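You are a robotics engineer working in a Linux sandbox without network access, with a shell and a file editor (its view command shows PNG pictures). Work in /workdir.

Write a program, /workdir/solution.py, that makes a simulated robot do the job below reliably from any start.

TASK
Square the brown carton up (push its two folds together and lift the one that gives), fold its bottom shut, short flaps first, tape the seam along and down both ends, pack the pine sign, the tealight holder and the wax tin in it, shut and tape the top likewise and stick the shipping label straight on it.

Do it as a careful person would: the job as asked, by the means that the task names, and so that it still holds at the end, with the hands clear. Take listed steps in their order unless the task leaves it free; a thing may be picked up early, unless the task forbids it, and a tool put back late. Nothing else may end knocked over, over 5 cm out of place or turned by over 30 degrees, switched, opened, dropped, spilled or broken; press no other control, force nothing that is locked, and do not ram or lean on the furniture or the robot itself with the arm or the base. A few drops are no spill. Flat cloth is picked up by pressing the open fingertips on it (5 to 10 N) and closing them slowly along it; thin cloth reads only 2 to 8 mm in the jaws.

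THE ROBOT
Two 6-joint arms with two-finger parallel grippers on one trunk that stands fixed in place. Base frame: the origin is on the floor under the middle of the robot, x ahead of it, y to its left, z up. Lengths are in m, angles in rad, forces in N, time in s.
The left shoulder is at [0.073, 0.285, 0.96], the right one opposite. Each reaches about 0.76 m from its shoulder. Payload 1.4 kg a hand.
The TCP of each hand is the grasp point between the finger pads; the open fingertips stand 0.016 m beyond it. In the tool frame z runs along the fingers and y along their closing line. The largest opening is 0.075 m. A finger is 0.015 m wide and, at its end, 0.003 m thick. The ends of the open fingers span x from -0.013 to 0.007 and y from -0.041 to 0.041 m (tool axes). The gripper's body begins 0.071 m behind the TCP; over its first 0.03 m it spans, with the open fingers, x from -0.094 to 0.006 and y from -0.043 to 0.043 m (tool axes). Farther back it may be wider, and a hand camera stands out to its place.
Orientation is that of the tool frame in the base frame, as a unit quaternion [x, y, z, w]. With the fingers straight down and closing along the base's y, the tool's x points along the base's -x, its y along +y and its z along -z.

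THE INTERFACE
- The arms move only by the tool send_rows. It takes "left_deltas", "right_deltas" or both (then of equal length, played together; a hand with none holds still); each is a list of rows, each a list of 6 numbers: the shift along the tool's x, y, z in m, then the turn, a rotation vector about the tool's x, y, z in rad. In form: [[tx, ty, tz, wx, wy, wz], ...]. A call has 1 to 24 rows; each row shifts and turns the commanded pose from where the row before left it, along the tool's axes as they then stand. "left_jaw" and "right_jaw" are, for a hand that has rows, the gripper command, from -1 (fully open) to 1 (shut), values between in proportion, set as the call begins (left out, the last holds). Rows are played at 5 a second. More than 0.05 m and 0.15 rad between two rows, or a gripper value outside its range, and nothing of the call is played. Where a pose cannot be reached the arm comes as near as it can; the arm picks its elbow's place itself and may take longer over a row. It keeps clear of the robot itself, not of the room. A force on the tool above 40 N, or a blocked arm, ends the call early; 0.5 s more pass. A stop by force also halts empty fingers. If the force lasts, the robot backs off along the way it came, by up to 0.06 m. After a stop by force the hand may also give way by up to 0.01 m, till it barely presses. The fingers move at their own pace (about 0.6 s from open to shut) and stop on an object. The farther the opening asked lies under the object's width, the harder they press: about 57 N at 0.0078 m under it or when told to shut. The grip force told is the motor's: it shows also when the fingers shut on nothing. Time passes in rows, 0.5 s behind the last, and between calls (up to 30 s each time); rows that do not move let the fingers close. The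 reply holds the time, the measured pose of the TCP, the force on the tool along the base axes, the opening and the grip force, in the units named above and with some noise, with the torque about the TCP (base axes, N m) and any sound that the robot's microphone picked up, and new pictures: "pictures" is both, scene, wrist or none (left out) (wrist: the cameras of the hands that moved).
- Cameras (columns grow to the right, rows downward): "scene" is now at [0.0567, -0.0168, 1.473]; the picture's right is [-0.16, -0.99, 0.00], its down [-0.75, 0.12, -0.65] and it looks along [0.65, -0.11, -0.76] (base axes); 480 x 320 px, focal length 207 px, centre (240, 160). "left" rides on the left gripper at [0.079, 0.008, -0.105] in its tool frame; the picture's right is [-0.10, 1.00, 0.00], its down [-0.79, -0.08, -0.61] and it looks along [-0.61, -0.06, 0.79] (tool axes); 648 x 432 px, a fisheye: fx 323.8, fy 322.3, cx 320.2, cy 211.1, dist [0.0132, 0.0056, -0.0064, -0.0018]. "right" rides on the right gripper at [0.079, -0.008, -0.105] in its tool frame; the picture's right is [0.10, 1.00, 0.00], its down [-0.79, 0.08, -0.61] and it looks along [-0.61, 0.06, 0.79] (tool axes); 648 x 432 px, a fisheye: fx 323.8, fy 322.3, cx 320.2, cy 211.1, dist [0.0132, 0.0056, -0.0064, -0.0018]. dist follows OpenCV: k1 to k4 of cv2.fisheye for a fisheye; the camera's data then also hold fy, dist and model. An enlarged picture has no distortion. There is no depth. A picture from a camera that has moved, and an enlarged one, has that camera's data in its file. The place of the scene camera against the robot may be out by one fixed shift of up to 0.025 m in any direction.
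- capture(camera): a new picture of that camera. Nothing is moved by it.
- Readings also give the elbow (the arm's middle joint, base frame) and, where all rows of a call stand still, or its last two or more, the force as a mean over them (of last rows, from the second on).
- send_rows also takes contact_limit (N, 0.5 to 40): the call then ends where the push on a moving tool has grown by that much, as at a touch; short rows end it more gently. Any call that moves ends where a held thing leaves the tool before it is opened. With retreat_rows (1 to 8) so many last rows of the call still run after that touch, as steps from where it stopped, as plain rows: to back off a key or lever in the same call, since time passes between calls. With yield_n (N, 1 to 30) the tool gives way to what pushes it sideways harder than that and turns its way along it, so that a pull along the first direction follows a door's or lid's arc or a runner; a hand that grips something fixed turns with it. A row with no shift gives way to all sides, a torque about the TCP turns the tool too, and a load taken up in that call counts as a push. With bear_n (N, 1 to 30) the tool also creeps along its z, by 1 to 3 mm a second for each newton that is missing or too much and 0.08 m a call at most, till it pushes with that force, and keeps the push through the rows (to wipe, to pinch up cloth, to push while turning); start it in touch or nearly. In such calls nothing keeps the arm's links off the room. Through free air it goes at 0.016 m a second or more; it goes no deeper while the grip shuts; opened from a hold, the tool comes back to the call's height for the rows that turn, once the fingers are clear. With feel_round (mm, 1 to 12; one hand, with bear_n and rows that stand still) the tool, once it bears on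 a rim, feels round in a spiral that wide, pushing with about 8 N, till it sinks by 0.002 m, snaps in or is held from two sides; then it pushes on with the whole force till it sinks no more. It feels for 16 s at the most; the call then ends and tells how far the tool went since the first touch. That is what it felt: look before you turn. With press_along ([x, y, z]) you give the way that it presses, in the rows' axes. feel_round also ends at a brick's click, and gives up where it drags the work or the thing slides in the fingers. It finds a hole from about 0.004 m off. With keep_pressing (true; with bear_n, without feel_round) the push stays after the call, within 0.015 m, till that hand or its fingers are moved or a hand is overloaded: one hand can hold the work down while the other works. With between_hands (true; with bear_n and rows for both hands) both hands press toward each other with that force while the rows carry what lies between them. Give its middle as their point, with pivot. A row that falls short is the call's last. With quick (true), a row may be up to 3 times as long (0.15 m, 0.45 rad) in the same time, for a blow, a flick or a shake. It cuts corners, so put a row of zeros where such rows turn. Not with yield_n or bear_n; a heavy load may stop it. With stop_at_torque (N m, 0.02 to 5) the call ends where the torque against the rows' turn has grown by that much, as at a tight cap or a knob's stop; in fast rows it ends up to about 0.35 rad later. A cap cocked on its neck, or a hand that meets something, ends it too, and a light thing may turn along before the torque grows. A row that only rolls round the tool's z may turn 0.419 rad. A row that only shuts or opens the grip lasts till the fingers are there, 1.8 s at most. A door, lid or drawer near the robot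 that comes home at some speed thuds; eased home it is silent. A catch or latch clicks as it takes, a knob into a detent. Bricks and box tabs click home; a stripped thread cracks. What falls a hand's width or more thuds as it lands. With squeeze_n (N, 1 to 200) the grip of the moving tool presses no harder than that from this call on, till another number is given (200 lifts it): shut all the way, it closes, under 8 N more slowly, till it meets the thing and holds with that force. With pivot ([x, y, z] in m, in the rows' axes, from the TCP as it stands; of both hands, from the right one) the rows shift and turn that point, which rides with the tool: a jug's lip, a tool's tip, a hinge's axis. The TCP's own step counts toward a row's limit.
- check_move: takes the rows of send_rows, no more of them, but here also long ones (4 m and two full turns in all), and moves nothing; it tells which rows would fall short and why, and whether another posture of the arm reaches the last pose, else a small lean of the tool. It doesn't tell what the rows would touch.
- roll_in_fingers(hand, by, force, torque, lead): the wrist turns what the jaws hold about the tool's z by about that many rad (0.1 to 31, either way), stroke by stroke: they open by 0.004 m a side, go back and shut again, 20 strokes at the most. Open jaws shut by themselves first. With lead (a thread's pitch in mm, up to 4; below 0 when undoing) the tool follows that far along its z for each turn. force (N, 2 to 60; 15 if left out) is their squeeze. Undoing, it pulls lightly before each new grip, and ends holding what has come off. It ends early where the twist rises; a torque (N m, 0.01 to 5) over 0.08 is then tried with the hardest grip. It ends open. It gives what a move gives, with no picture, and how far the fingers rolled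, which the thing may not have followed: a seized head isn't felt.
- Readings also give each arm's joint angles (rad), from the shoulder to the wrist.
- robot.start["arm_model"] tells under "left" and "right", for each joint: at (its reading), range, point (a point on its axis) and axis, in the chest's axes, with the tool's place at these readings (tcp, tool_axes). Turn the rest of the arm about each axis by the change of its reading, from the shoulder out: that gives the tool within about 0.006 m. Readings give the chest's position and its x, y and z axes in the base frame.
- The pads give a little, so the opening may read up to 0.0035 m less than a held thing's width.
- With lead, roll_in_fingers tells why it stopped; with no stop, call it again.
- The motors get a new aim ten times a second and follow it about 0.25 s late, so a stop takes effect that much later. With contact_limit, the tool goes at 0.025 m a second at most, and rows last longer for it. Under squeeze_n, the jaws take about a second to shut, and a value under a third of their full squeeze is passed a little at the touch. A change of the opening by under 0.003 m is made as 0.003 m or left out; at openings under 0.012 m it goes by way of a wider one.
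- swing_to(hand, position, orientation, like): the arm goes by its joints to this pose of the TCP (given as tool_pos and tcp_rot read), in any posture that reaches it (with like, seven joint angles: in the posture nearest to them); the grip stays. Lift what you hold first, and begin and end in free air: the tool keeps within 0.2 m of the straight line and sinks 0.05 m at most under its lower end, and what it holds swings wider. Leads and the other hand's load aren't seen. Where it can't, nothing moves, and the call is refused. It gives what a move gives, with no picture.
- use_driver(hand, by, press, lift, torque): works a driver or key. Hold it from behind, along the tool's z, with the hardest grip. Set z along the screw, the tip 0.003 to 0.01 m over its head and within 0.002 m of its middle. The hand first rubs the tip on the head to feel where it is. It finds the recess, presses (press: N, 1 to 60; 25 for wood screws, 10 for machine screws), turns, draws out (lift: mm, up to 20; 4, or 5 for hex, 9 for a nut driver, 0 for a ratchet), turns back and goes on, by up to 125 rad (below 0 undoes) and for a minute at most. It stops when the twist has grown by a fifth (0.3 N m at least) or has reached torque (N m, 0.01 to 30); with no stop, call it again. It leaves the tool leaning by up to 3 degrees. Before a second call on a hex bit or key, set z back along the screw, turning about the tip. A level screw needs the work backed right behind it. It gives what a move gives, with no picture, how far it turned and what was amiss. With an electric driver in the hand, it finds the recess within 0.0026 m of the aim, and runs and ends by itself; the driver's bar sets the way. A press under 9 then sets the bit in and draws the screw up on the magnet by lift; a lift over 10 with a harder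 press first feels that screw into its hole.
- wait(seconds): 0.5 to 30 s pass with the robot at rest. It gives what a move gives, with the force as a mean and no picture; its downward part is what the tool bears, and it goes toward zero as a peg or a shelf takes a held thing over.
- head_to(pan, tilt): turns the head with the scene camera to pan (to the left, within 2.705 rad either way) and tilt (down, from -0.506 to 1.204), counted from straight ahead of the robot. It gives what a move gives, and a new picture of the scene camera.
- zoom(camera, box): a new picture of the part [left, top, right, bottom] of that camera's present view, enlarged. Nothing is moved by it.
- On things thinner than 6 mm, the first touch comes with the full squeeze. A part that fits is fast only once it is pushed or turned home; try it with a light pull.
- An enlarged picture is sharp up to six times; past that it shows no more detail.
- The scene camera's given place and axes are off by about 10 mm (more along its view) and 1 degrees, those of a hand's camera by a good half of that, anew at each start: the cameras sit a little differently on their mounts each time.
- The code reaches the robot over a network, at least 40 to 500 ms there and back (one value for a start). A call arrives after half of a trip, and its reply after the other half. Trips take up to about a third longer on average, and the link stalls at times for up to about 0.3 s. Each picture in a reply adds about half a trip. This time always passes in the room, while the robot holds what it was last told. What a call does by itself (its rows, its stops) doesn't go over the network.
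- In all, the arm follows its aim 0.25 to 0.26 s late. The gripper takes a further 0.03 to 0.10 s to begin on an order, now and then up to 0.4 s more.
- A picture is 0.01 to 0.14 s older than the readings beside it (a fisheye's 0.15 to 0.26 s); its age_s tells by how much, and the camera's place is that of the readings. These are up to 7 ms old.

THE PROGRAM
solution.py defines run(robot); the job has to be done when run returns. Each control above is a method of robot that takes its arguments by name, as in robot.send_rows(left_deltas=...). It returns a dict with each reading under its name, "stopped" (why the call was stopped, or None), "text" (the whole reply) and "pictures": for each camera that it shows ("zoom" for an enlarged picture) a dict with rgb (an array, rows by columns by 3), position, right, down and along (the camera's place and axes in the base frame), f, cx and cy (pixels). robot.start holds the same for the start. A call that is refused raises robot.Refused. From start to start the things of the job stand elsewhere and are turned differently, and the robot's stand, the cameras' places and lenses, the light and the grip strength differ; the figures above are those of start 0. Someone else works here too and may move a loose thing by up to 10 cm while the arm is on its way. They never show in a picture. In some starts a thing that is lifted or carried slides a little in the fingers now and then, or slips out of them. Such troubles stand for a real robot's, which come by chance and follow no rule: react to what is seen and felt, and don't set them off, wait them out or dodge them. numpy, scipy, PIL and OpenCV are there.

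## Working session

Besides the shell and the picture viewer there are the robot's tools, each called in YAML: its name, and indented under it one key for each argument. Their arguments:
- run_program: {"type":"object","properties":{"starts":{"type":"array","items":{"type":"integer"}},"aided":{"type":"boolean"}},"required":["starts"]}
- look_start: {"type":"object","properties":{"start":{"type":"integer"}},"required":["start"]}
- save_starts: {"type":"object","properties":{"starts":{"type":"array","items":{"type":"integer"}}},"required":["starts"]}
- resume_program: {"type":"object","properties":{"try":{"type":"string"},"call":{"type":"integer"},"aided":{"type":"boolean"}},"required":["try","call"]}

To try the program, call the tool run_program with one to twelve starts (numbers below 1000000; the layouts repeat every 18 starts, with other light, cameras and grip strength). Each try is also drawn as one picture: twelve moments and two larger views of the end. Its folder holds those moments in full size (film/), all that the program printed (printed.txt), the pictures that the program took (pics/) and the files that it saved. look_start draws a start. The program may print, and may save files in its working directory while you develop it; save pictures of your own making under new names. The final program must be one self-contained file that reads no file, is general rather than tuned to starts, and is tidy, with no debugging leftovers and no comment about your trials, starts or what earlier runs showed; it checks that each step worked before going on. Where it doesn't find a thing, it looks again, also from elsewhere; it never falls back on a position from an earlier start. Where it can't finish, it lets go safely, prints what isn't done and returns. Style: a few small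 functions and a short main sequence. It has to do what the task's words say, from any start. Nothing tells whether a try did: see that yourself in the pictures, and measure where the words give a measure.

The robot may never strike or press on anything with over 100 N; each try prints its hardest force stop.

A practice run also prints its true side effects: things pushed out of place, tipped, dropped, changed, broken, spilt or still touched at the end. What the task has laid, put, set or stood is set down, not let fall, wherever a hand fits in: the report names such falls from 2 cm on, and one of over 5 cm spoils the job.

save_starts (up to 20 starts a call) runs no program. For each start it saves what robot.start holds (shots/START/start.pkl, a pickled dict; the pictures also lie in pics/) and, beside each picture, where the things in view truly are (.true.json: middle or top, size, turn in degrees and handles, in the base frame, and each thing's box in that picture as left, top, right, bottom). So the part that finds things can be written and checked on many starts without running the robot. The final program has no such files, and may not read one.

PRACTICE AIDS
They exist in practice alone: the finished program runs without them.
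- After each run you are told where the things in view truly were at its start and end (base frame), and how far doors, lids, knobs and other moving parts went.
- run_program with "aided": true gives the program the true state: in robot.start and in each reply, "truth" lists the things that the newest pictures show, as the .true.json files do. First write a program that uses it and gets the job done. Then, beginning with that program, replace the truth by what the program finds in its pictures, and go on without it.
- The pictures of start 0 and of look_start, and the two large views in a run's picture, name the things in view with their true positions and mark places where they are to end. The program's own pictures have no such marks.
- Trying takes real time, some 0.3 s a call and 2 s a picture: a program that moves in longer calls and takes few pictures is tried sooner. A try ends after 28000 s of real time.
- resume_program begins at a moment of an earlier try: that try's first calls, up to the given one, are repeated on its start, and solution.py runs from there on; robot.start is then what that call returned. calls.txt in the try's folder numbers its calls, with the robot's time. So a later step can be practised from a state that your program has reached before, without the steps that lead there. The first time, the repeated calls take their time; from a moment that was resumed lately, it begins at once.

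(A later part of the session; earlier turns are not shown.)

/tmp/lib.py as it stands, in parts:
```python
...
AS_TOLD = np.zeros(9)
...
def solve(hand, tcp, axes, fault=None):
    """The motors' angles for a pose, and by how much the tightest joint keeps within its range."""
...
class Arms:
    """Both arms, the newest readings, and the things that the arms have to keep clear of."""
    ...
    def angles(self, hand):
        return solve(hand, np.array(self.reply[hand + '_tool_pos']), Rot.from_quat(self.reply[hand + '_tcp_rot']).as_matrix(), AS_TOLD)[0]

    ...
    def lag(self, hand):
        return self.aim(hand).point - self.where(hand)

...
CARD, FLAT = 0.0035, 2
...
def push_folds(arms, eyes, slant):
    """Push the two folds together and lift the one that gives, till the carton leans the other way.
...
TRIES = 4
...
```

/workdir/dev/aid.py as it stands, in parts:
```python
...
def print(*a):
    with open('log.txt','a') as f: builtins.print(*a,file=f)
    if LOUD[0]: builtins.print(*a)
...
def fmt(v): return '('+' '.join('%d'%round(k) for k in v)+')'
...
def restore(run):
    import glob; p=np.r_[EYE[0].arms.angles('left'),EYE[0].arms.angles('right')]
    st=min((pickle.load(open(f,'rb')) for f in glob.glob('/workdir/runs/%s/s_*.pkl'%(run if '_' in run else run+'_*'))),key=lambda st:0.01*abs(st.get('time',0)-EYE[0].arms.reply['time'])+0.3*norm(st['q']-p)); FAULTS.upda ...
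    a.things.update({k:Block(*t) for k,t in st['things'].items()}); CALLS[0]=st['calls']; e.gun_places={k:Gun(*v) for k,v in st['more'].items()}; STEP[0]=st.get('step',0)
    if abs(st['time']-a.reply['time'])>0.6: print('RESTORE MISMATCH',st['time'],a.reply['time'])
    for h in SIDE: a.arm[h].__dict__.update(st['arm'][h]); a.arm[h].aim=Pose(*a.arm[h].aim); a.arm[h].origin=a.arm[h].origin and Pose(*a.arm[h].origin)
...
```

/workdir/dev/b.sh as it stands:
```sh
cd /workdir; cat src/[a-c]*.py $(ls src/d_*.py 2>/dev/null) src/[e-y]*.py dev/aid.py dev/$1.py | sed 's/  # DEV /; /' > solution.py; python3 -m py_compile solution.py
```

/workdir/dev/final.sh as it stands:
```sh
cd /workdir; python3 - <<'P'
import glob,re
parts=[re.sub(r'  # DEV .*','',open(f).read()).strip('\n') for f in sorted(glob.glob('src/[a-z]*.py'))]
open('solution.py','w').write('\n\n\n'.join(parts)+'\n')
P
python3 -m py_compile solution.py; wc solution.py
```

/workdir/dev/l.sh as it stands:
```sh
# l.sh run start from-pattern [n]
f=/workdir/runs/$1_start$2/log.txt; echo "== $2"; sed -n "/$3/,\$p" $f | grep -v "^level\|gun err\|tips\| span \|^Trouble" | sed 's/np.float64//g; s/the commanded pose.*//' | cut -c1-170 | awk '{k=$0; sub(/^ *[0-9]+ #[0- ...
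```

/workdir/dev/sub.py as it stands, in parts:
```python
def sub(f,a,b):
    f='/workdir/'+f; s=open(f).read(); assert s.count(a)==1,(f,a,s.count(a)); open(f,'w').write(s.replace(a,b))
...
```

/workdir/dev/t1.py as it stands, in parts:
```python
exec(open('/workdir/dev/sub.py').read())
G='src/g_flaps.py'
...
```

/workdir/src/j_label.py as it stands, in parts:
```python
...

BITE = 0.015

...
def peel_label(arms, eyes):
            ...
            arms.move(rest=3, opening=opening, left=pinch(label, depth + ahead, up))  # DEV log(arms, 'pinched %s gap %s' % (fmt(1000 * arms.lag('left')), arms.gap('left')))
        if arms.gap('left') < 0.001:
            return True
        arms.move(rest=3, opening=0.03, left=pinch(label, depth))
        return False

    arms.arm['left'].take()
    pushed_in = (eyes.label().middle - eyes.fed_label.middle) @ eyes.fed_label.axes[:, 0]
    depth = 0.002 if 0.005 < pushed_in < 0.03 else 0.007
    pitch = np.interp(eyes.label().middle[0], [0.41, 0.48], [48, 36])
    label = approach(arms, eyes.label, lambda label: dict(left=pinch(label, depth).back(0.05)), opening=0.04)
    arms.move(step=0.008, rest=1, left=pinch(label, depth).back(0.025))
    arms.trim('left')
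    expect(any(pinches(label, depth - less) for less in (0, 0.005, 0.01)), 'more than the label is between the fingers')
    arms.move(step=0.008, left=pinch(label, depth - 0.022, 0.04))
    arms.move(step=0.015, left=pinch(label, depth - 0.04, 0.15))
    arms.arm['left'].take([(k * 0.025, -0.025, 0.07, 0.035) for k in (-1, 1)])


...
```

View /workdir/pics/a.png

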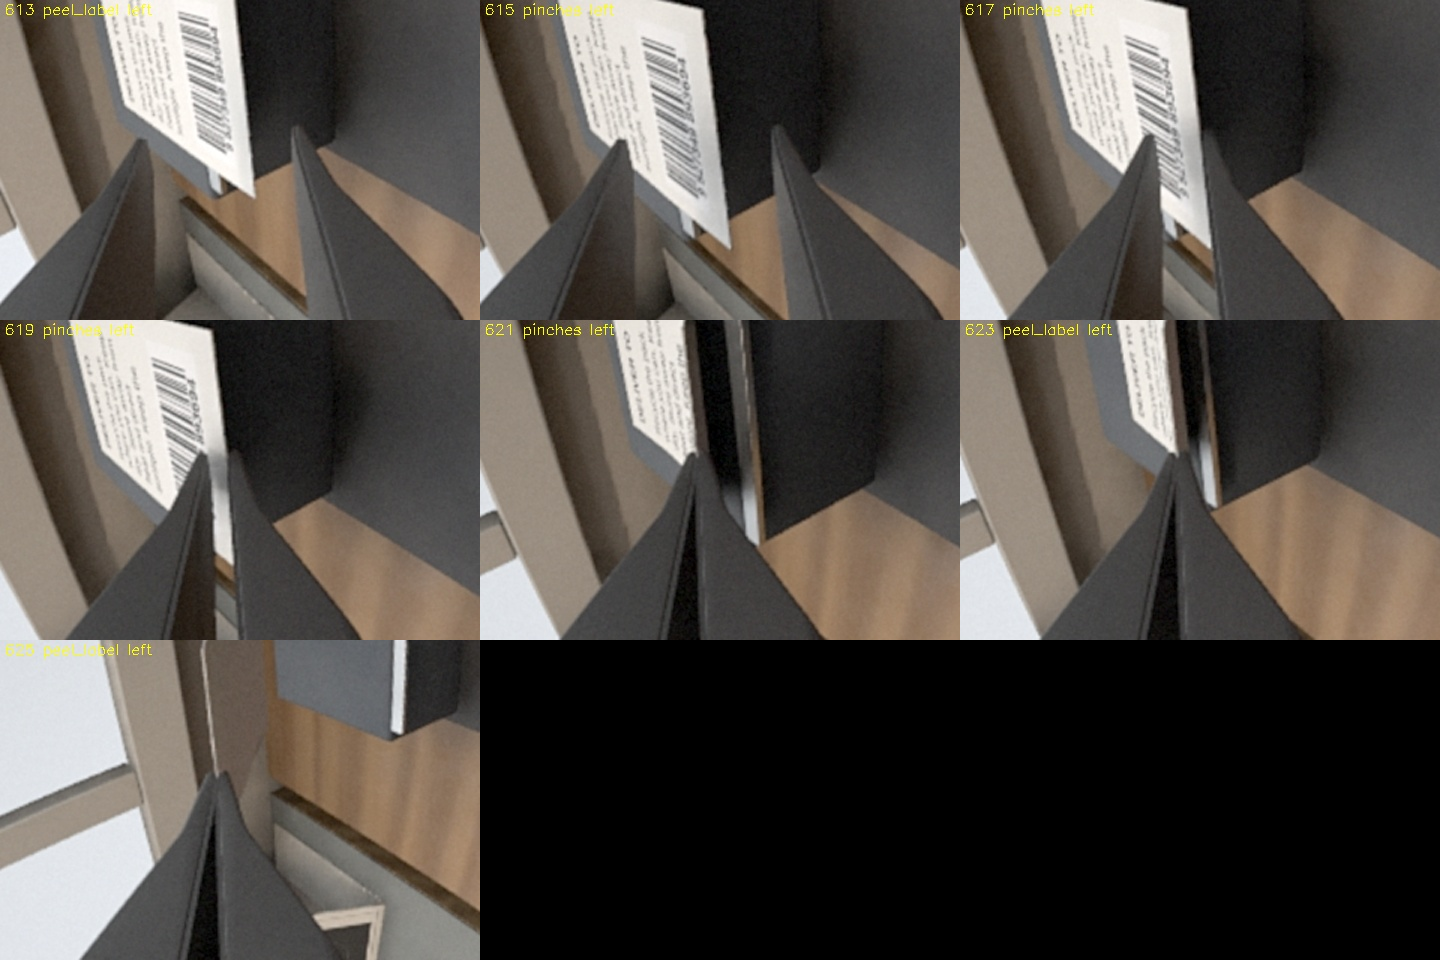

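```bash
cd /workdir && grep -n "def peel_label" -A32 src_bak240/j_label.py | cut -c1-170; grep -n BITE src_bak240/j_label.py | head -1; for r in $(ls runs | sed 's/_start.*//' | sort -un | awk '$1>=170'); do n=$(grep -l "peel_label" runs/${r}_start*/log.txt 2>/dev/null | wc -l); [ $n -gt 2 ] && echo "run $r n=$n notseen: $(grep -c 'T put_label.*not seen' runs/${r}_start*/log.txt | grep -v ':0' | sed 's/runs.//; s/.log.txt//' | tr '\n' ' ') more: $(grep -c 'T put_label.*more than' runs/${r}_start*/log.txt | grep -v ':0'| sed 's/runs.//; s/.log.txt//' | tr '\n' ' ')"; done; grep -h -i "label" runs/212_start*/printed.txt | head
```

```text
33:def peel_label(arms, eyes):
34-    """Pinch the end that hangs over the feeder, and peel the label off backward and up."""
35-    def pinch(label, ahead=0.0, up=0.0):
36-        return label_pinch(label.middle + label.axes @ [depth + ahead - LABEL[0] / 2, 0, up], label.axes[:, 0], pitch)
37-
38-    arms.arm['left'].take()
39-    pushed_in = (eyes.label().middle - eyes.fed_label.middle) @ eyes.fed_label.axes[:, 0]
40-    depth = np.clip(0.017 - pushed_in, 0.002, 0.013) if pushed_in < 0.03 else 0.013
41-    pitch = np.interp(eyes.label().middle[0], [0.41, 0.48], [48, 36])
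42-    label = approach(arms, eyes.label, lambda label: dict(left=pinch(label).back(0.05)), opening=0.04)
43-    arms.move(step=0.008, rest=1, left=pinch(label).back(0.025))
44-    arms.trim('left')
45-    arms.move(step=0.006, rest=2, left=pinch(label))
46-    for _ in range(4):
47-        if norm(arms.lag('left') @ label.axes[:, ::2]) < 0.0035:
48-            break
49-        arms.trim('left', 0.7 * label.axes[:, 0], 0.7 * UP)
50-        arms.move(rest=2, left=pinch(label))
51-    for opening, ahead, up in ((0.013, 0, 0), (0.0065, 0.002, 0.005), (0, 0.007, 0.013)):
52-        arms.move(rest=3, opening=opening, left=pinch(label, ahead, up))  # DEV log(arms, 'pinched %s gap %s' % (fmt(1000 * arms.lag('left')), arms.gap('left')))
53-    if arms.gap('left') > 0.001:
54-        arms.grip(left=0.03)
55-        raise Trouble('more than the label is between the fingers')
56-    arms.move(step=0.008, left=pinch(label, -0.022, 0.04))
57-    arms.move(step=0.015, left=pinch(label, -0.04, 0.15))
58-    arms.arm['left'].take([(k * 0.025, -0.025, 0.07, 0.035) for k in (-1, 1)])
59-
60-
61-def lay_label(arms, eyes, side):
62-    """Line the hanging label up with the carton, touch down with its free end and lay it down from there."""
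63-    held = box = approach(arms, eyes.carton_place, lambda box: dict(left=laying(box, side, 42, 0.04)))
64-    for _ in range(4):
65-        arms.move(step=0.01, rest=3, left=laying(held, side, 42, 0.025))
5:BITE = 0.021
run 173 n=6 notseen: 173_start11:1 173_start17:1  more: 
run 176 n=6 notseen:  more: 
run 177 n=6 notseen:  more: 
run 180 n=6 notseen:  more: 
run 188 n=9 notseen:  more: 188_start112:1 
run 194 n=9 notseen:  more: 194_start119:1 194_start121:1 
run 200 n=6 notseen:  more: 
run 204 n=9 notseen:  more: 
run 211 n=12 notseen:  more: 211_start149:1 
run 217 n=10 notseen:  more: 217_start309:1 
run 227 n=10 notseen:  more: 227_start327:1 
run 240 n=12 notseen:  more: 240_start342:2 240_start348:2 
run 243 n=12 notseen: 243_start361:1 243_start369:2  more: 
Not done: squaring the carton up; standing it bottom up; easing the short bottom flaps; folding the short bottom flaps; shutting and taping the bottom; turning the carton upright; opening it wide; packing the pine sign; packing the tealight holder; packing the wax tin; folding the short top flaps; shutting and taping the top; putting the tape gun back; laying the label on; rubbing the label on.
The carton is packed, taped and labelled.
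The carton is packed, taped and labelled.
The carton is packed, taped and labelled.
The carton is packed, taped and labelled.
The carton is packed, taped and labelled.
The carton is packed, taped and labelled.
The carton is packed, taped and labelled.
The carton is packed, taped and labelled.
Trouble rubbing the label on: the arm was stopped: stopped in row 3 (right hand): the force on the tool passed its limit at 40 N (the readings are from after the stop); the commanded pose is now the measured one
```

```bash
cd /workdir && python3 - <<'E'
exec(open('/workdir/dev/sub.py').read())
sub('src/j_label.py',"    depth = 0.002 if 0.005 < pushed_in < 0.03 else 0.007\n","    depth = np.clip(0.015 - pushed_in, 0.003, 0.011) if pushed_in < 0.03 else 0.011\n")
sub('src/j_label.py',"for less in (0, 0.005, 0.01))","for less in (0, 0.004, 0.008, 0.012))")
sub('src/j_label.py',"BITE = 0.015","BITE = 0.019")
E
cat dev/sub.py; grep -n "depth" src/j_label.py | cut -c1-150; cat src/e_square.py | cut -c1-210
```

```text
def sub(f,a,b):
    f='/workdir/'+f; s=open(f).read(); assert s.count(a)==1,(f,a,s.count(a)); open(f,'w').write(s.replace(a,b))
def func(f,name,text):
    import re
    f='/workdir/'+f; s=open(f).read(); m=re.search(r'^( *)def %s\('%name,s,re.M); assert m,name; ind=m.group(1)
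    e=re.search(r'\n\n+(?= {0,%d}\S)'%len(ind),s[m.start():]); end=m.start()+e.start() if e else len(s.rstrip('\n'))
    open(f,'w').write(s[:m.start()]+text.strip('\n')+s[end:])
35:    def pinch(label, depth, up=0.0):
36:        return label_pinch(label.middle + label.axes @ [depth - LABEL[0] / 2, 0, up], label.axes[:, 0], pitch)
38:    def pinches(label, depth):
39:        arms.move(step=0.006, rest=2, left=pinch(label, depth))
44:            arms.move(rest=2, left=pinch(label, depth))
46:            arms.move(rest=3, opening=opening, left=pinch(label, depth + ahead, up))  # DEV log(arms, 'pinched %s gap %s' % (fmt(1000 * arms.lag('l
49:        arms.move(rest=3, opening=0.03, left=pinch(label, depth))
54:    depth = np.clip(0.015 - pushed_in, 0.003, 0.011) if pushed_in < 0.03 else 0.011
56:    label = approach(arms, eyes.label, lambda label: dict(left=pinch(label, depth).back(0.05)), opening=0.04)
57:    arms.move(step=0.008, rest=1, left=pinch(label, depth).back(0.025))
59:    expect(any(pinches(label, depth - less) for less in (0, 0.004, 0.008, 0.012)), 'more than the label is between the fingers')
60:    arms.move(step=0.008, left=pinch(label, depth - 0.022, 0.04))
61:    arms.move(step=0.015, left=pinch(label, depth - 0.04, 0.15))
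# ---------------------------------------------------------------- squaring up

# The pushes that open the flat carton: skew, force, and the least and the most that the hands may have closed in by after it.
FIRST_PUSHES = ((FLAT, 9, -1, 0.012), (9, 12, -1, 0.017), (11, 17, -1, 0.022), (13, 20, -1, 0.026), (28, 19, 0.0115, 0.045), (45, 13, 0.022, 1))
SLANTS = (38, 33, 43, 38, 28, 48, 35, 41, 38)


def aimed(box, ahead=0, aside=0, spin=0):
    """Fingers down, then pointed ahead and to the left by so many degrees."""
    return box.axes @ turn(AHEAD, aside) @ turn(LEFT, -ahead) @ down(spin)


def approach(arms, look, poses, **how):
    """Bring hands to their poses before a thing, and follow it if it has been moved meanwhile."""
    thing = look()
    for limit in (0.015, 0.02, 0.025, 0.025):
        arms.travel(**poses(thing), **how)
        thing = look()
        if all(norm(pose.point - arms.aim(hand).point) < limit for hand, pose in poses(thing).items()):
            return thing
    raise Trouble('it does not stay in its place')


def board_gaps(arms, box):
    corners = box.corners() * [1, 1, 0] + (TABLE + 0.007) * UP
    return [arms.things[name].gap(corners).min() for name in ('black board', 'red board', 'leaflet')]


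def fold_room(arms, box):
    """How much room the flat carton has, and the hands on the table beside its folds."""
    folds = box.foot + np.outer([HALF_LENGTH, -0.255], box.along) + 0.007 * UP
    gaps = [2 * (arms.things[name].gap(folds).min() - need) for name, need in (('black board', 0.03), ('red board', 0.052))]
    hands = {hand: [Pose(fold + out * box.along - 0.012 * box.across, aimed(box, 0, lean))]
             for hand, fold, out, lean in zip(SIDE, folds, (0.013, -0.023), (-22, 43))}
    return min(0.015, *gaps, *board_gaps(arms, box), arms.room(['carton'], **hands) + 0.01)


def lay_out(arms, eyes):
    """Drag the flat carton to the nearest place where both folds are free and in easy reach."""
    def hands(box, height=0.0, force=0.0):
        axes = {hand: aimed(box, np.interp(box.foot[0], [0.33, 0.45], [3, 18]), -15 * SIDE[hand]) for hand in SIDE}
        return {hand: Pose(box.foot + ahead * box.across + s * box.along + (0.008 + height) * UP, axes[hand], -force * UP)
                for hand, s in (('left', 0.05), ('right', -0.2))}

    def at(x, y):
        return box._replace(foot=on_table([x, y]), yaw=0)

    box = eyes.box
    goal = at(*best(lambda *place: fold_room(arms, at(*place)) - 0.02 * norm(at(*place).foot - eyes.site),
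                    eyes.site[0] + np.arange(-0.01, 0.05, 0.01), np.arange(-0.1, 0.2, 0.004)))
    ahead = max(0, 0.335 - min(box.foot[0], goal.foot[0]))
    for _ in range(4):
        if abs(box.foot[0] - goal.foot[0]) < 0.03 and abs(box.yaw) < 9 and fold_room(arms, box) > fold_room(arms, goal) - 0.008:
            return
        box = approach(arms, eyes.carton_place, lambda box: hands(box, 0.035), opening=0)
        arms.move(step=0.012, rest=1, **in_step(hands(box), hands(box, 0, 8), hands(goal, 0, 8)))
        for _ in range(2):
            for hand in SIDE:
                arms.trim(hand, AHEAD, LEFT)
            arms.move(rest=1, **hands(goal, 0, 8))
        arms.move(step=0.015, **in_step(hands(goal, 0, 2), hands(goal, 0.05)))
        box = eyes.carton(foot=goal.foot, yaw=0)


def push_folds(arms, eyes, slant):
    """Push the two folds together and lift the one that gives, till the carton leans the other way.
    Lying flat, it opens only when pushed just between its layers: one right finger rests on the table,
    and the hand's slant sets the edge of the other at that height."""
    def hands(box, skew, force=0.0, lean=22, out=0.0, height=0.0, press=0.0):
        box = box._replace(foot=box.foot - 0.012 * box.across)
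        fixed, gives = box.foot + HALF_LENGTH * box.along + CARD * UP, box.fold(skew)
        way, ahead = unit(gives - fixed), np.interp(skew, [20, 70], [0, 12])
        return dict(left=Pose(fixed + out * box.along + (level['left'] + height) * UP, aimed(box, ahead, -lean),
                              force * way * [1, 1, 0.3] - press * UP, TIP - 0.003 * LEFT),
                    right=Pose(gives - out * box.along + (level['right'] + height) * UP, aimed(box, ahead, slant),
                               -force * way - press * UP, TIP + 0.0065 * LEFT))

    def push(*stages, step=0.006, rest=2):
        arms.move(step=step, rest=rest, **in_step(*(hands(box, *stage) for stage in stages)))
        return arms.span()

    def release(skew, lean):
        arms.move(step=0.012, **in_step(*(hands(box, a, 0, lean) for a in np.linspace(skew, start, 5)), hands(box, start, 0, lean, 0.025, 0.05)))

    flat = eyes.box.skew < 15
    start, slant, level = (FLAT, slant, dict(left=0, right=0)) if flat else (eyes.box.skew, 10, dict(left=0, right=-0.02))
    box = approach(arms, eyes.carton_place, lambda box: hands(box, start, 0, 22, 0.013, 0.03), opening=dict(left=0, right=0.007))
    push((start, 0, 22, 0.013, -0.007), rest=1)
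    level = {hand: min(0.005, level[hand] - 0.007 - arms.lag(hand)[2] * (flat or hand == 'left')) for hand in SIDE}  # DEV print('level', [round(-7 - 1000 * arms.lag(h)[2]) for h in SIDE], arms.gap('right'))
    span = push((start, 0, 22, 0.013), (start, 4, 22, 0.013, 0, 2.5 * flat), (start, 5, 22, -0.003, 0, 2.5 * flat))
    for skew, force, least, most in FIRST_PUSHES if flat else ((start, 8, -1, 1), (max(45, start), 11, -1, 1)):
        closed = span - push((skew, force))  # DEV log(arms, 'span %d %d %.1f %.1f %s %s' % (skew, force, 1000 * (span - closed), 1000 * closed, fmt(1000 * arms.lag('left')), fmt(1000 * arms.lag('right'))))
        if not least < closed < most:
            push((skew, 6))
            return release(skew, 22)
    box = eyes.carton(skew=45)
    level['left'] += 0.006
    push((60, 8), (74, 6, 26), rest=0)
    box = box._replace(foot=box.foot + min(0, leaning_place(arms, box) - box.foot[1]) * box.along)
    push((76, 6, 27), step=0.01)
    box = eyes.carton(foot=box.foot + arms.lag('right') * [0, -1, 0], skew=76)
    if box.skew < 50:
        return arms.withdraw(*SIDE, by=0.06)
    level['left'] = arms.where('left')[2] - TABLE - CARD
    push((80, 5, 29), (90, 4, 35), (100, 4, 42), (110, 4, 50), (124, 4, 55), rest=15)
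    start = 60
    release(124, 45)
    eyes.foresee(skew=75)


def at_fold(hand, box, style, out=0.0, height=0.0, force=0.0):
    """The shut fingers at the lying carton's lower fold; style: how far they point ahead and inward."""
    outward, axes = SIDE[hand] * box.along, aimed(box, style[0], -SIDE[hand] * style[1])
    return Pose(box.foot + (HALF_LENGTH + CARD + out) * outward + (0.006 + height) * UP, axes, -force * outward)


def room_at_fold(arms, hand, box):
    return min(0.02, arms.room(['carton'], **{hand: [at_fold(hand, box, (10, 48), out, 0.015 + out / 2) for out in (0, 0.04, 0.08)]}))


def leaning_place(arms, box):
    """How far to the side the carton is leant over: where both hands have room beside it."""
    def merit(y):
        return sum(room_at_fold(arms, hand, box._replace(foot=on_table([box.foot[0], y]))) for hand in SIDE) - 0.02 * y

    return max(np.arange(-0.09, 0.06, 0.01), key=merit)


def press_over(arms, eyes):
    """Lean the carton over as far as its folds go, from where it springs back to square.
    The right fingers sit astride the upper fold and bear down on it, so that the carton does not slide."""
    def astride(box, skew, force=0.0, rest=90):
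        slant, moment = np.interp(skew, [60, 139], [40, 20]), 0.55 * np.clip((skew - rest) / 48, 0, 1)
        push = (moment / 0.15 + force * cos(skew)) / sin(skew) * box.along - force * UP
        point = box.fold(skew) + (0.04 * sin(skew + slant) - CARD) / sin(skew) * box.along + CARD * UP
        return Pose(point, aimed(box, 8, slant), push if force else ZERO, TIP + 0.02 * LEFT)

    def stop(box, *how):
        return at_fold('left', box, (10, 48), *how)

    box = approach(arms, eyes.carton_place, lambda box: dict(left=stop(box, 0.02, 0.02), right=astride(box, box.skew).back(0.055)), opening=dict(left=0, right=0.04))
    arms.move(step=0.007, rest=1, left=stop(box, 0.002), right=astride(box, box.skew).back(-0.002))
    arms.move(step=0.007, **in_step(*(dict(left=stop(box, 0, 0, 1), right=astride(box, skew, 6, box.skew)) for skew in np.linspace(box.skew, 105, 4))))
    arms.move(step=0.015, left=[stop(box, 0.05, 0.02), stop(box, 0.11, 0.05)])
    arms.move(step=0.007, rest=10, right=[astride(box, skew, 6, box.skew) for skew in (115, 127, 139)])
    arms.move(step=0.01, right=[astride(box, skew, 5) for skew in (125, 112, 104)] + [astride(box, 96), astride(box, 92).back(0.07)])
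    eyes.foresee(skew=90)


def square_up(arms, eyes):
    for slant in np.roll(SLANTS, -eyes.retries):
        skew = eyes.carton().skew
        if abs(skew - 90) < 8:
            return
        if skew < 15:
            lay_out(arms, eyes)
        if skew < 55:
            push_folds(arms, eyes, slant)
        else:
            press_over(arms, eyes)
    raise Trouble('the carton is not square')
```

```bash
cd /workdir && sh dev/l.sh 243 353 "STEP 2" 30; cat runs/243_start353/defl.txt | head -8; sh dev/l.sh 240 342 "STEP 2" 24; head -8 runs/240_start342/defl.txt; grep -n "^158\|^157\|^156" runs/243_start353/calls.txt | cut -c1-300
```

```text
== 353
 221 #120 STEP 2 squaring the carton up
 221 #121 > lay_out
 236 #129 BOX 0 (0.427 0.082) y3 a2
 246 #137 BOX 0 (0.431 0.058) y-4 a2
 256 #145 BOX 0 (0.424 0.078) y1 a2
 266 #153 BOX 0 (0.426 0.071) y1 a2
 266 #153 > push_folds
#158 T square_up>push_folds>push>play>play: the arm was stopped: stopped in row 8 (right hand): the force on the tool passed its limit at 40 N (the readin
 274 #159 > let_go
 285 #169 BOX 0 (0.425 0.067) y0 a5 ?
 285 #171 BOX 0 (0.428 0.067) y1 a2 ?
 285 #171 > lay_out
 285 #171 > push_folds
 316 #184 BOX 0 (0.430 0.064) y-0 a2
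 316 #184 > lay_out
 316 #184 > push_folds
 337 #196 BOX 0 (0.435 0.059) y-1 a54
 344 #199 BOX 0 (0.442 -0.030) y-3 a84
 359 #203 BOX 0 (0.446 -0.050) y-4 a71
 359 #203 > press_over
 382 #212 BOX 0 (0.436 -0.085) y-4 a92
 382 #212 STEP 3 standing it bottom up
 382 #213 > stand_up
((0.035, 40), 0.02)
 416 #229 BOX 1 (0.372 0.034) y1 a87[ 1 -1 -1  0]
 416 #229 STEP 4 easing the short bottom flaps
 416 #229 > ease_short_flaps
 416 #230 BOX 1 (0.372 0.033) y1 a86[ 0  0 -1  3]
 446 #242 STEP 5 folding the short bottom flaps
 446 #243 BOX 1 (0.382 0.027) y2 a89[  0  -1 -12 -12]
19 travel left 8 0.05 0.0 15.4 [-0.01  0.02 -0.01  0.02  0.02  0.01]
44 travel left 6 0.06 0.0 15.4 [-0.    0.01  0.02  0.01  0.03  0.01]
109 pick_gun left 35 0.10 0.0 8.5 [ 0.01 -0.05 -0.03 -0.02  0.01  0.01]
125 lay_out left 55 0.19 8.0 12.3 [ 0.03  0.04  0.04 -0.    0.17  0.03]
125 lay_out right 37 0.11 8.0 27.0 [ 0.03  0.08  0.   -0.18  0.02 -0.  ]
126 lay_out left 52 0.18 8.0 11.6 [0.03 0.05 0.02 0.02 0.15 0.06]
126 lay_out right 42 0.11 8.0 25.3 [ 0.02  0.09 -0.01 -0.19  0.01  0.03]
127 lay_out left 54 0.18 8.0 12.5 [0.03 0.04 0.02 0.02 0.15 0.06]
== 342
 312 #136 STEP 2 squaring the carton up
 312 #137 > lay_out
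 332 #145 BOX 0 (0.378 0.006) y1 a2
 332 #145 > push_folds
#150 T square_up>push_folds>push>play>play: the arm was stopped: stopped in row 7 (right hand): the force on the tool passed its limit at 40 N (the readin
 342 #151 > let_go
 356 #163 > lay_out
 356 #163 > push_folds
 395 #176 BOX 0 (0.383 0.008) y1 a2
 395 #176 > lay_out
 410 #184 BOX 0 (0.385 -0.000) y1 a2
 410 #184 > push_folds
 434 #196 BOX 0 (0.390 -0.000) y-0 a57
 442 #199 BOX 0 (0.397 -0.095) y-1 a84 TRUE 0 (0.395 -0.103) y-1 a88 OFF 0 3
 459 #203 BOX 0 (0.402 -0.110) y-1 a70
 459 #203 > press_over
 487 #212 BOX 0 (0.401 -0.143) y-1 a93
 487 #212 STEP 3 standing it bottom up
 487 #213 > stand_up
((0.025, 30), (0.008495420922394413))
 525 #228 BOX 1 (0.371 -0.005) y5 a84[ 0 -3 -2  3]
 525 #228 STEP 4 easing the short bottom flaps
 525 #228 > ease_short_flaps
 560 #241 STEP 5 folding the short bottom flaps
113 pick_gun left 49 0.12 0.0 8.9 [ 0.01 -0.07 -0.04 -0.01  0.    0.02]
141 lay_out left 57 0.17 8.0 10.7 [0.02 0.03 0.05 0.08 0.05 0.05]
141 lay_out right 59 0.18 8.0 15.2 [0.04 0.06 0.05 0.07 0.04 0.03]
142 lay_out left 54 0.16 8.0 11.1 [0.01 0.03 0.05 0.07 0.04 0.05]
142 lay_out right 61 0.18 8.0 16.6 [0.03 0.05 0.06 0.07 0.04 0.04]
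143 lay_out left 55 0.17 8.0 9.2 [0.   0.03 0.05 0.08 0.05 0.04]
143 lay_out right 66 0.21 8.0 15.6 [0.04 0.05 0.06 0.09 0.04 0.03]
169 push left 36 0.15 9.0 7.7 [-0.03 -0.    0.   -0.11 -0.1  -0.03]
156:156 269.0 s zoom
157:157 271.5 s send_rows
158:158 273.6 s send_rows
```

```bash
cd /workdir && grep -n "level\| span " runs/243_start353/log.txt runs/240_start342/log.txt | cut -c1-150; grep -n "^15[0-9] " runs/243_start353/defl.txt; cat > dev/m3.py <<'E'
LOUD=[1]; TRIES=1
_pl=Arms.play
def play(s,aims,jaws):
    if not SPLITROWS[0] or 'right' not in aims[0]: return _pl(s,aims,jaws)
    for a in aims:
        _pl(s,[a],jaws); q=s.angles('right'); p,R=s.arm['right'].command
        print('  R lag',fmt(1000*s.lag('right')),'F',fmt(s.reply['right_force']),'want',fmt(a['right'].force),'q',q.round(2),'dq',(solve('right',p,R,AS_TOLD)[0]-q).round(3))
    return len(aims)
SPLITROWS=[0]
Arms.play=play
_ap=approach
def approach(*a,**k):
    r=_ap(*a,**k); SPLITROWS[0]=1; return r
def main(arms,eyes):
    global FIRST_PUSHES
    restore('243_start353')
    FIRST_PUSHES=((FLAT,9,5,6),)
    try: push_folds(arms,eyes,38)
    except Trouble as t: print(t)
E
sed -i 's/^    for a in aims:/    if CALLS[0]>185: raise Trouble("enough")\n    for a in aims:/' dev/m3.py; sh dev/b.sh m3
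```

```text
runs/243_start353/log.txt:22:level [2, 2] 0.0059
runs/243_start353/log.txt:30:level [2, 1] 0.0061
runs/243_start353/log.txt:31: 302 #177 span 2 9 351.0 1.3 (2 6 -4) (2 -3 -3)
runs/243_start353/log.txt:32: 304 #178 span 9 12 347.9 4.4 (1 7 -5) (-1 -4 4)
runs/243_start353/log.txt:33: 305 #179 span 11 17 344.9 7.4 (2 8 -5) (-1 -5 6)
runs/243_start353/log.txt:34: 307 #180 span 13 20 342.9 9.3 (1 9 -5) (-2 -5 7)
runs/243_start353/log.txt:35: 309 #181 span 28 19 342.9 9.4 (2 9 -5) (-3 5 12)
runs/243_start353/log.txt:39:level [2, 4] 0.0058
runs/243_start353/log.txt:40: 327 #190 span 2 9 351.5 1.1 (-1 5 -4) (4 -3 -2)
runs/243_start353/log.txt:41: 329 #191 span 9 12 348.1 4.5 (-1 6 -4) (-1 -4 3)
runs/243_start353/log.txt:42: 330 #192 span 11 17 345.0 7.6 (-1 7 -5) (0 -5 4)
runs/243_start353/log.txt:43: 332 #193 span 13 20 342.6 10.0 (-1 8 -5) (0 -6 2)
runs/243_start353/log.txt:44: 334 #194 span 28 19 331.1 21.5 (-1 8 -5) (2 -14 -14)
runs/243_start353/log.txt:45: 337 #195 span 45 13 314.7 37.9 (-1 7 -4) (4 -18 -17)
runs/240_start342/log.txt:17:level [1, 5] 0.0059
runs/240_start342/log.txt:23:level [1, 4] 0.0059
runs/240_start342/log.txt:24: 379 #169 span 2 9 356.4 0.9 (2 3 -4) (1 -1 -3)
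runs/240_start342/log.txt:25: 381 #170 span 9 12 354.4 2.8 (2 3 -4) (-3 -1 5)
runs/240_start342/log.txt:26: 383 #171 span 11 17 351.8 5.5 (1 5 -5) (-5 -2 4)
runs/240_start342/log.txt:27: 385 #172 span 13 20 350.3 7.0 (1 5 -4) (-7 -2 3)
runs/240_start342/log.txt:28: 388 #173 span 28 19 350.8 6.5 (1 5 -4) (-6 8 9)
runs/240_start342/log.txt:33:level [1, 6] 0.0059
runs/240_start342/log.txt:34: 422 #190 span 2 9 356.3 0.9 (-7 4 -4) (1 1 -3)
runs/240_start342/log.txt:35: 425 #191 span 9 12 354.1 3.1 (-7 5 -4) (3 0 6)
runs/240_start342/log.txt:36: 427 #192 span 11 17 351.5 5.6 (-7 6 -4) (3 -1 7)
runs/240_start342/log.txt:37: 428 #193 span 13 20 349.8 7.4 (-7 6 -4) (3 -1 5)
runs/240_start342/log.txt:38: 431 #194 span 28 19 343.2 13.9 (-6 5 -3) (3 -2 -1)
runs/240_start342/log.txt:39: 434 #195 span 45 13 319.5 37.6 (-6 3 -3) (3 -21 -22)
21:150 lay_out right 40 0.10 8.0 10.0 [-0.02  0.05  0.04  0.   -0.05 -0.04]
22:151 lay_out right 41 0.10 8.0 9.7 [-0.03  0.05  0.03  0.01 -0.06 -0.05]
```

resume_program:
  try: "243_start353"
  call: 153
  aided: true

```text
start 353: the program ran to its end; ended at 305 s after 41 calls; force stops 0; side effects: none; picture: runs/245_start353/film.png
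truly, at the start (base frame, m): brown carton middle [0.4, 0.024, 0.742], turned -97.0 degrees; pine sign middle [0.487, -0.344, 0.764], turned -94.0 degrees; brown carton inside top [0.356, 0.029, 0.818], turned -97.0 degrees; tealight holder middle [0.362, -0.38, 0.775], turned -100.0 degrees; wax tin middle [0.373, -0.283, 0.769], turned -96.0 degrees; shipping label middle [0.54, 0.426, 0.83], turned -86.0 degrees; black work board middle [0.481, 0.349, 0.747], turned -86.0 degrees; red tape gun middle [0.479, 0.281, 0.784], turned 4.0 degrees; label feeder middle [0.566, 0.428, 0.792], turned -86.0 degrees; red work board middle [0.418, -0.336, 0.747], turned -96.0 degrees; brown carton right bottom flap middle [0.294, -0.145, 0.744], turned to -0.0 degrees (shut 90.0, open 0.0); brown carton left bottom flap middle [0.319, 0.064, 0.748], turned to 0.0 degrees (shut 90.0, open 0.0)
truly, at the end (base frame, m): brown carton middle [0.431, 0.07, 0.742], turned -91.0 degrees; pine sign middle [0.487, -0.344, 0.764], turned -94.0 degrees; brown carton inside top [0.386, 0.071, 0.818], turned -91.0 degrees; tealight holder middle [0.362, -0.38, 0.775], turned -100.0 degrees; wax tin middle [0.373, -0.283, 0.769], turned -96.0 degrees; shipping label middle [0.54, 0.426, 0.83], turned -86.0 degrees; brown carton left wall middle [0.431, 0.1, 0.748], turned to 2.0 degrees (shut 90.0, open 0.0); brown carton right wall middle [0.428, -0.11, 0.744], turned to 2.0 degrees (shut 90.0, open 0.0); red work board middle [0.418, -0.336, 0.747], turned -96.0 degrees; brown carton left bottom flap middle [0.346, 0.101, 0.748], turned to 0.0 degrees (shut 90.0, open 0.0); brown carton right bottom flap middle [0.343, -0.109, 0.744], turned to 0.2 degrees (shut 90.0, open 0.0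); brown carton back wall middle [0.429, -0.08, 0.751], turned to 178.0 degrees (shut 90.0, open 0.0); brown carton left top flap middle [0.516, 0.099, 0.748], turned to 0.1 degrees (shut 90.0, open 0.0); brown carton front bottom flap middle [0.342, 0.071, 0.742], turned to 0.1 degrees (shut 90.0, open 0.0); brown carton back bottom flap middle [0.34, -0.079, 0.751], turned to 0.0 degrees (shut 90.0, open 0.0); black work board middle [0.481, 0.349, 0.747], turned -86.0 degrees
truly, parts that move: brown carton right bottom flap turns from 90 (shut) to 0 (open) degrees: -0 at the start, -0 to 0.2 on the way, 0.2 at the end; brown carton left bottom flap turns from 90 (shut) to 0 (open) degrees: 0 at the start, 0 to 0 on the way, 0 at the end; brown carton back bottom flap turns from 90 (shut) to 0 (open) degrees: 0 at the start, 0 to 0 on the way, 0 at the end; brown carton front bottom flap turns from 90 (shut) to 0 (open) degrees: 0 at the start, 0 to 0.1 on the way, 0.1 at the end; brown carton left wall turns from 90 (shut) to 0 (open) degrees: 2 at the start, 2 to 2 on the way, 2 at the end; brown carton left top flap turns from 90 (shut) to 0 (open) degrees: 0 at the start, 0 to 0.1 on the way, 0.1 at the end; brown carton front top flap turns from 90 (shut) to 0 (open) degrees: 0 at the start, 0 to 0.2 on the way, 0.2 at the end; brown carton back wall turns from 90 (shut) to 0 (open) degrees: 178 at the start, 178 to 178 on the way, 178 at the end
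 -3) F (-4 -6 -1) want (0 9 0) q [-0.01  0.81  1.81  0.48  0.7  -0.03] dq [ 0.033 -0.002 -0.016  0.013  0.112  0.009]
  R lag (4 -3 -3) F (-3 -7 -2) want (0 9 0) q [-0.01  0.81  1.81  0.48  0.7  -0.03] dq [ 0.033 -0.002 -0.016  0.013  0.112  0.009]
  R lag (4 -3 -3) F (-3 -7 -1) want (0 9 0) q [-0.01  0.81  1.81  0.48  0.7  -0.03] dq [ 0.033 -0.002 -0.016  0.013  0.112  0.009]
 288 #177 span 2 9 351.1 1.6 (-3 6 -5) (4 -3 -3)
  R lag (3 -3 -2) F (-2 -6 0) want (0 7 0) q [-0.01  0.81  1.81  0.48  0.7  -0.03] dq [ 0.027 -0.002 -0.016  0.014  0.093  0.004]
  R lag (3 -2 -3) F (-2 -5 -1) want (0 6 0) q [-0.01  0.81  1.81  0.48  0.7  -0.03] dq [ 0.021 -0.001 -0.016  0.015  0.074 -0.001]
  R lag (3 -2 -3) F (0 -5 -1) want (0 6 0) q [-0.01  0.81  1.81  0.48  0.7  -0.03] dq [ 0.021 -0.002 -0.015  0.014  0.074  0.001]
  R lag (3 -2 -3) F (0 -6 -1) want (0 6 0) q [-0.01  0.81  1.81  0.48  0.7  -0.03] dq [ 0.021 -0.002 -0.014  0.013  0.074  0.001]
  R lag (2 -1 -3) F (-1 -4 -2) want (0 4 0) q [-0.01  0.81  1.81  0.49  0.7  -0.03] dq [ 0.015 -0.003 -0.013  0.01   0.047 -0.002]
  R lag (3 -1 -2) F (-4 0 0) want (0 2 0) q [-0.01  0.81  1.81  0.49  0.7  -0.03] dq [ 0.007 -0.004 -0.013  0.008  0.022 -0.01 ]
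  R lag (2 0 -2) F (-1 0 -1) want (0 0 0) q [-0.02  0.81  1.81  0.49  0.7  -0.04] dq [-0.    -0.005 -0.012  0.007 -0.006 -0.012]
  R lag (2 0 -2) F (-2 0 -1) want (0 0 0) q [-0.02  0.81  1.81  0.48  0.7  -0.03] dq [-0.    -0.003 -0.014  0.011 -0.004 -0.013]
  R lag (2 0 -2) F (-2 0 -1) want (0 0 0) q [-0.02  0.81  1.81  0.48  0.7  -0.03] dq [-0.    -0.003 -0.014  0.01  -0.004 -0.013]
  R lag (2 0 -2) F (-1 0 0) want (0 0 0) q [-0.02  0.81  1.81  0.49  0.7  -0.03] dq [-0.    -0.003 -0.014  0.01  -0.004 -0.013]
  R lag (2 0 -2) F (-1 0 -1) want (0 0 0) q [-0.02  0.81  1.81  0.49  0.7  -0.03] dq [-0.    -0.003 -0.013  0.01  -0.004 -0.013]
  R lag (0 -3 4) F (0 0 -5) want (0 0 0) q [-0.02  0.8   1.8   0.5   0.7  -0.04] dq [-0.008 -0.031 -0.026  0.032 -0.006 -0.026]
  R lag (-1 -5 4) F (-1 1 -4) want (0 0 0) q [-0.03  0.78  1.79  0.54  0.69 -0.06] dq [-0.013 -0.031 -0.024  0.036 -0.008 -0.024]
  R lag (-1 -5 3) F (-2 1 -4) want (0 0 0) q [-0.04  0.76  1.78  0.59  0.69 -0.08] dq [-0.015 -0.031 -0.019  0.025 -0.012 -0.02 ]
  R lag (-1 -4 4) F (0 1 -5) want (0 0 0) q [-0.06  0.74  1.77  0.63  0.69 -0.1 ] dq [-0.009 -0.034 -0.023  0.03  -0.018 -0.018]
  R lag (-2 -4 4) F (0 2 -4) want (0 0 0) q [-0.07  0.71  1.76  0.67  0.69 -0.1 ] dq [-0.013 -0.028 -0.024  0.033 -0.016 -0.026]
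```

```bash
cd /workdir && cp -r src src_bak246 && sh dev/final.sh && grep -n -i "DEV\|truth\|pickle\|open(\|imwrite\|TODO\|start [0-9]\|trial\|debug" solution.py; grep -n "print(" solution.py; python3 -m pyflakes solution.py 2>&1 | head; awk '{ if (length($0)>170) c++ } END {print c+0, "long lines"}' solution.py; head -30 solution.py; cat src/y_flow.py src/z_main.py | cut -c1-200
```

```text
  2346  14759 118844 solution.py
2129:        print(f'The {name} has slipped out into the carton.')
2327:            print(f'Trouble {title}: {trouble}')
2344:            print('Not done: ' + '; '.join(title for title, *_ in STEPS[index:]) + '.')
2346:    print('The carton is packed, taped and labelled.')
python3.13: No module named pyflakes
0 long lines
"""Square up a flat carton, close and tape its bottom, pack it, close and tape its top, and label it."""
import contextlib
import functools
import itertools
import re
from collections import namedtuple

import cv2
import numpy as np
from scipy.optimize import least_squares
from scipy.spatial.transform import Rotation as Rot

# ---------------------------------------------------------------- geometry

AHEAD, LEFT, UP = np.eye(3)
ZERO = np.zeros(3)
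SIDE = {'left': 1.0, 'right': -1.0}
OTHER = {'left': 'right', 'right': 'left'}
TABLE = 0.74
BOARD = TABLE + 0.015
TIP = np.array([-0.003, 0.0, 0.016])


class Trouble(Exception):
    """A step did not go as planned."""


def expect(holds, what):
    if not holds:
        raise Trouble(what)


# ---------------------------------------------------------------- the job


def look_round(arms, eyes):
    arms.park()
    eyes.survey()
    eyes.gauge_arms()
    eyes.take_stock()
    eyes.site = choose_site(arms, eyes.box)
    eyes.gun_places = dict(home=eyes.lying_gun, stand=gun_stand(arms, eyes.lying_gun))
    for name in GOODS:
        eyes.good(name)


STEPS = [('finding the things', look_round),
         ('laying the tape gun aside', move_gun, 'stand'),
         ('squaring the carton up', square_up),
         ('standing it bottom up', turn_to, BOTTOM_UP),
         ('easing the short bottom flaps', ease_bottom),
         ('folding the short bottom flaps', fold_short_flaps),
         ('shutting and taping the bottom', seal),
         ('turning the carton upright', turn_to, UPRIGHT),
         ('opening it wide', open_up),
         *((f'packing the {name}', pack, name) for name in GOODS),
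         ('folding the short top flaps', fold_short_flaps),
         ('shutting and taping the top', seal),
         ('putting the tape gun back', move_gun, 'home'),
         ('laying the label on', put_label),
         ('rubbing the label on', rub_label)]
TRIES = 4


def let_go(arms, eyes):
    """Ease off, put back what is carried and take both hands out of the way."""
    for hand, arm in arms.arm.items():
        arm.bias = ZERO
        if arm.origin is not None and arms.gap(hand) < 0.01:
            arm.take()
    arms.things['carton'] = eyes.box.block()._replace(half=eyes.box.block().half + 0.02)
    pinching = {hand: 0.03 for hand, arm in arms.arm.items() if arm.origin is None and arm.opening < 0.0005 < arms.gap(hand)}
    with contextlib.suppress(Trouble):
        arms.move(rest=3, opening=pinching, **{hand: Pose(arms.where(hand, TIP), arms.reading(hand)[1]) for hand in SIDE})
    for hand, arm in arms.arm.items():
        for _ in range(4):
            with contextlib.suppress(Trouble):
                arms.withdraw(hand)
            if arms.things['carton'].gap(arms.where(hand)) > 0.02:
                break
        if arm.origin is not None:
            arms.move(step=0.015, **{hand: arms.aim(hand).moved(0.06 * UP)})
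            arms.set_down(hand, arm.origin, 0.075)
    arms.park()


def attempt(arms, eyes, title, step, *what):
    """Do a step; after trouble, let go, look at everything anew and try it again. Tells whether it is done."""
    for count in range(TRIES):
        eyes.retries = count
        try:
            if count:
                let_go(arms, eyes)
            if count and step is not look_round:
                eyes.take_stock()
            step(arms, eyes, *what)
            eyes.or_else = []
            return True
        except Exception as trouble:
            print(f'Trouble {title}: {trouble}')  # DEV troubled(arms, eyes, title, trouble)
    return False


def give_up(arms, eyes):
    """Let go of everything, and put the tape gun back if that can be done."""
    for step, *what in ((let_go,), (move_gun, 'home'))[:2 if eyes.gun_places else 1]:
            step(arms, eyes, *what)


def run(robot):
    arms = Arms(robot)
    eyes = Eyes(robot, arms)
    for index, step in enumerate(STEPS):
        if not attempt(arms, eyes, *step):
            give_up(arms, eyes)
            print('Not done: ' + '; '.join(title for title, *_ in STEPS[index:]) + '.')
            return
    print('The carton is packed, taped and labelled.')
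```

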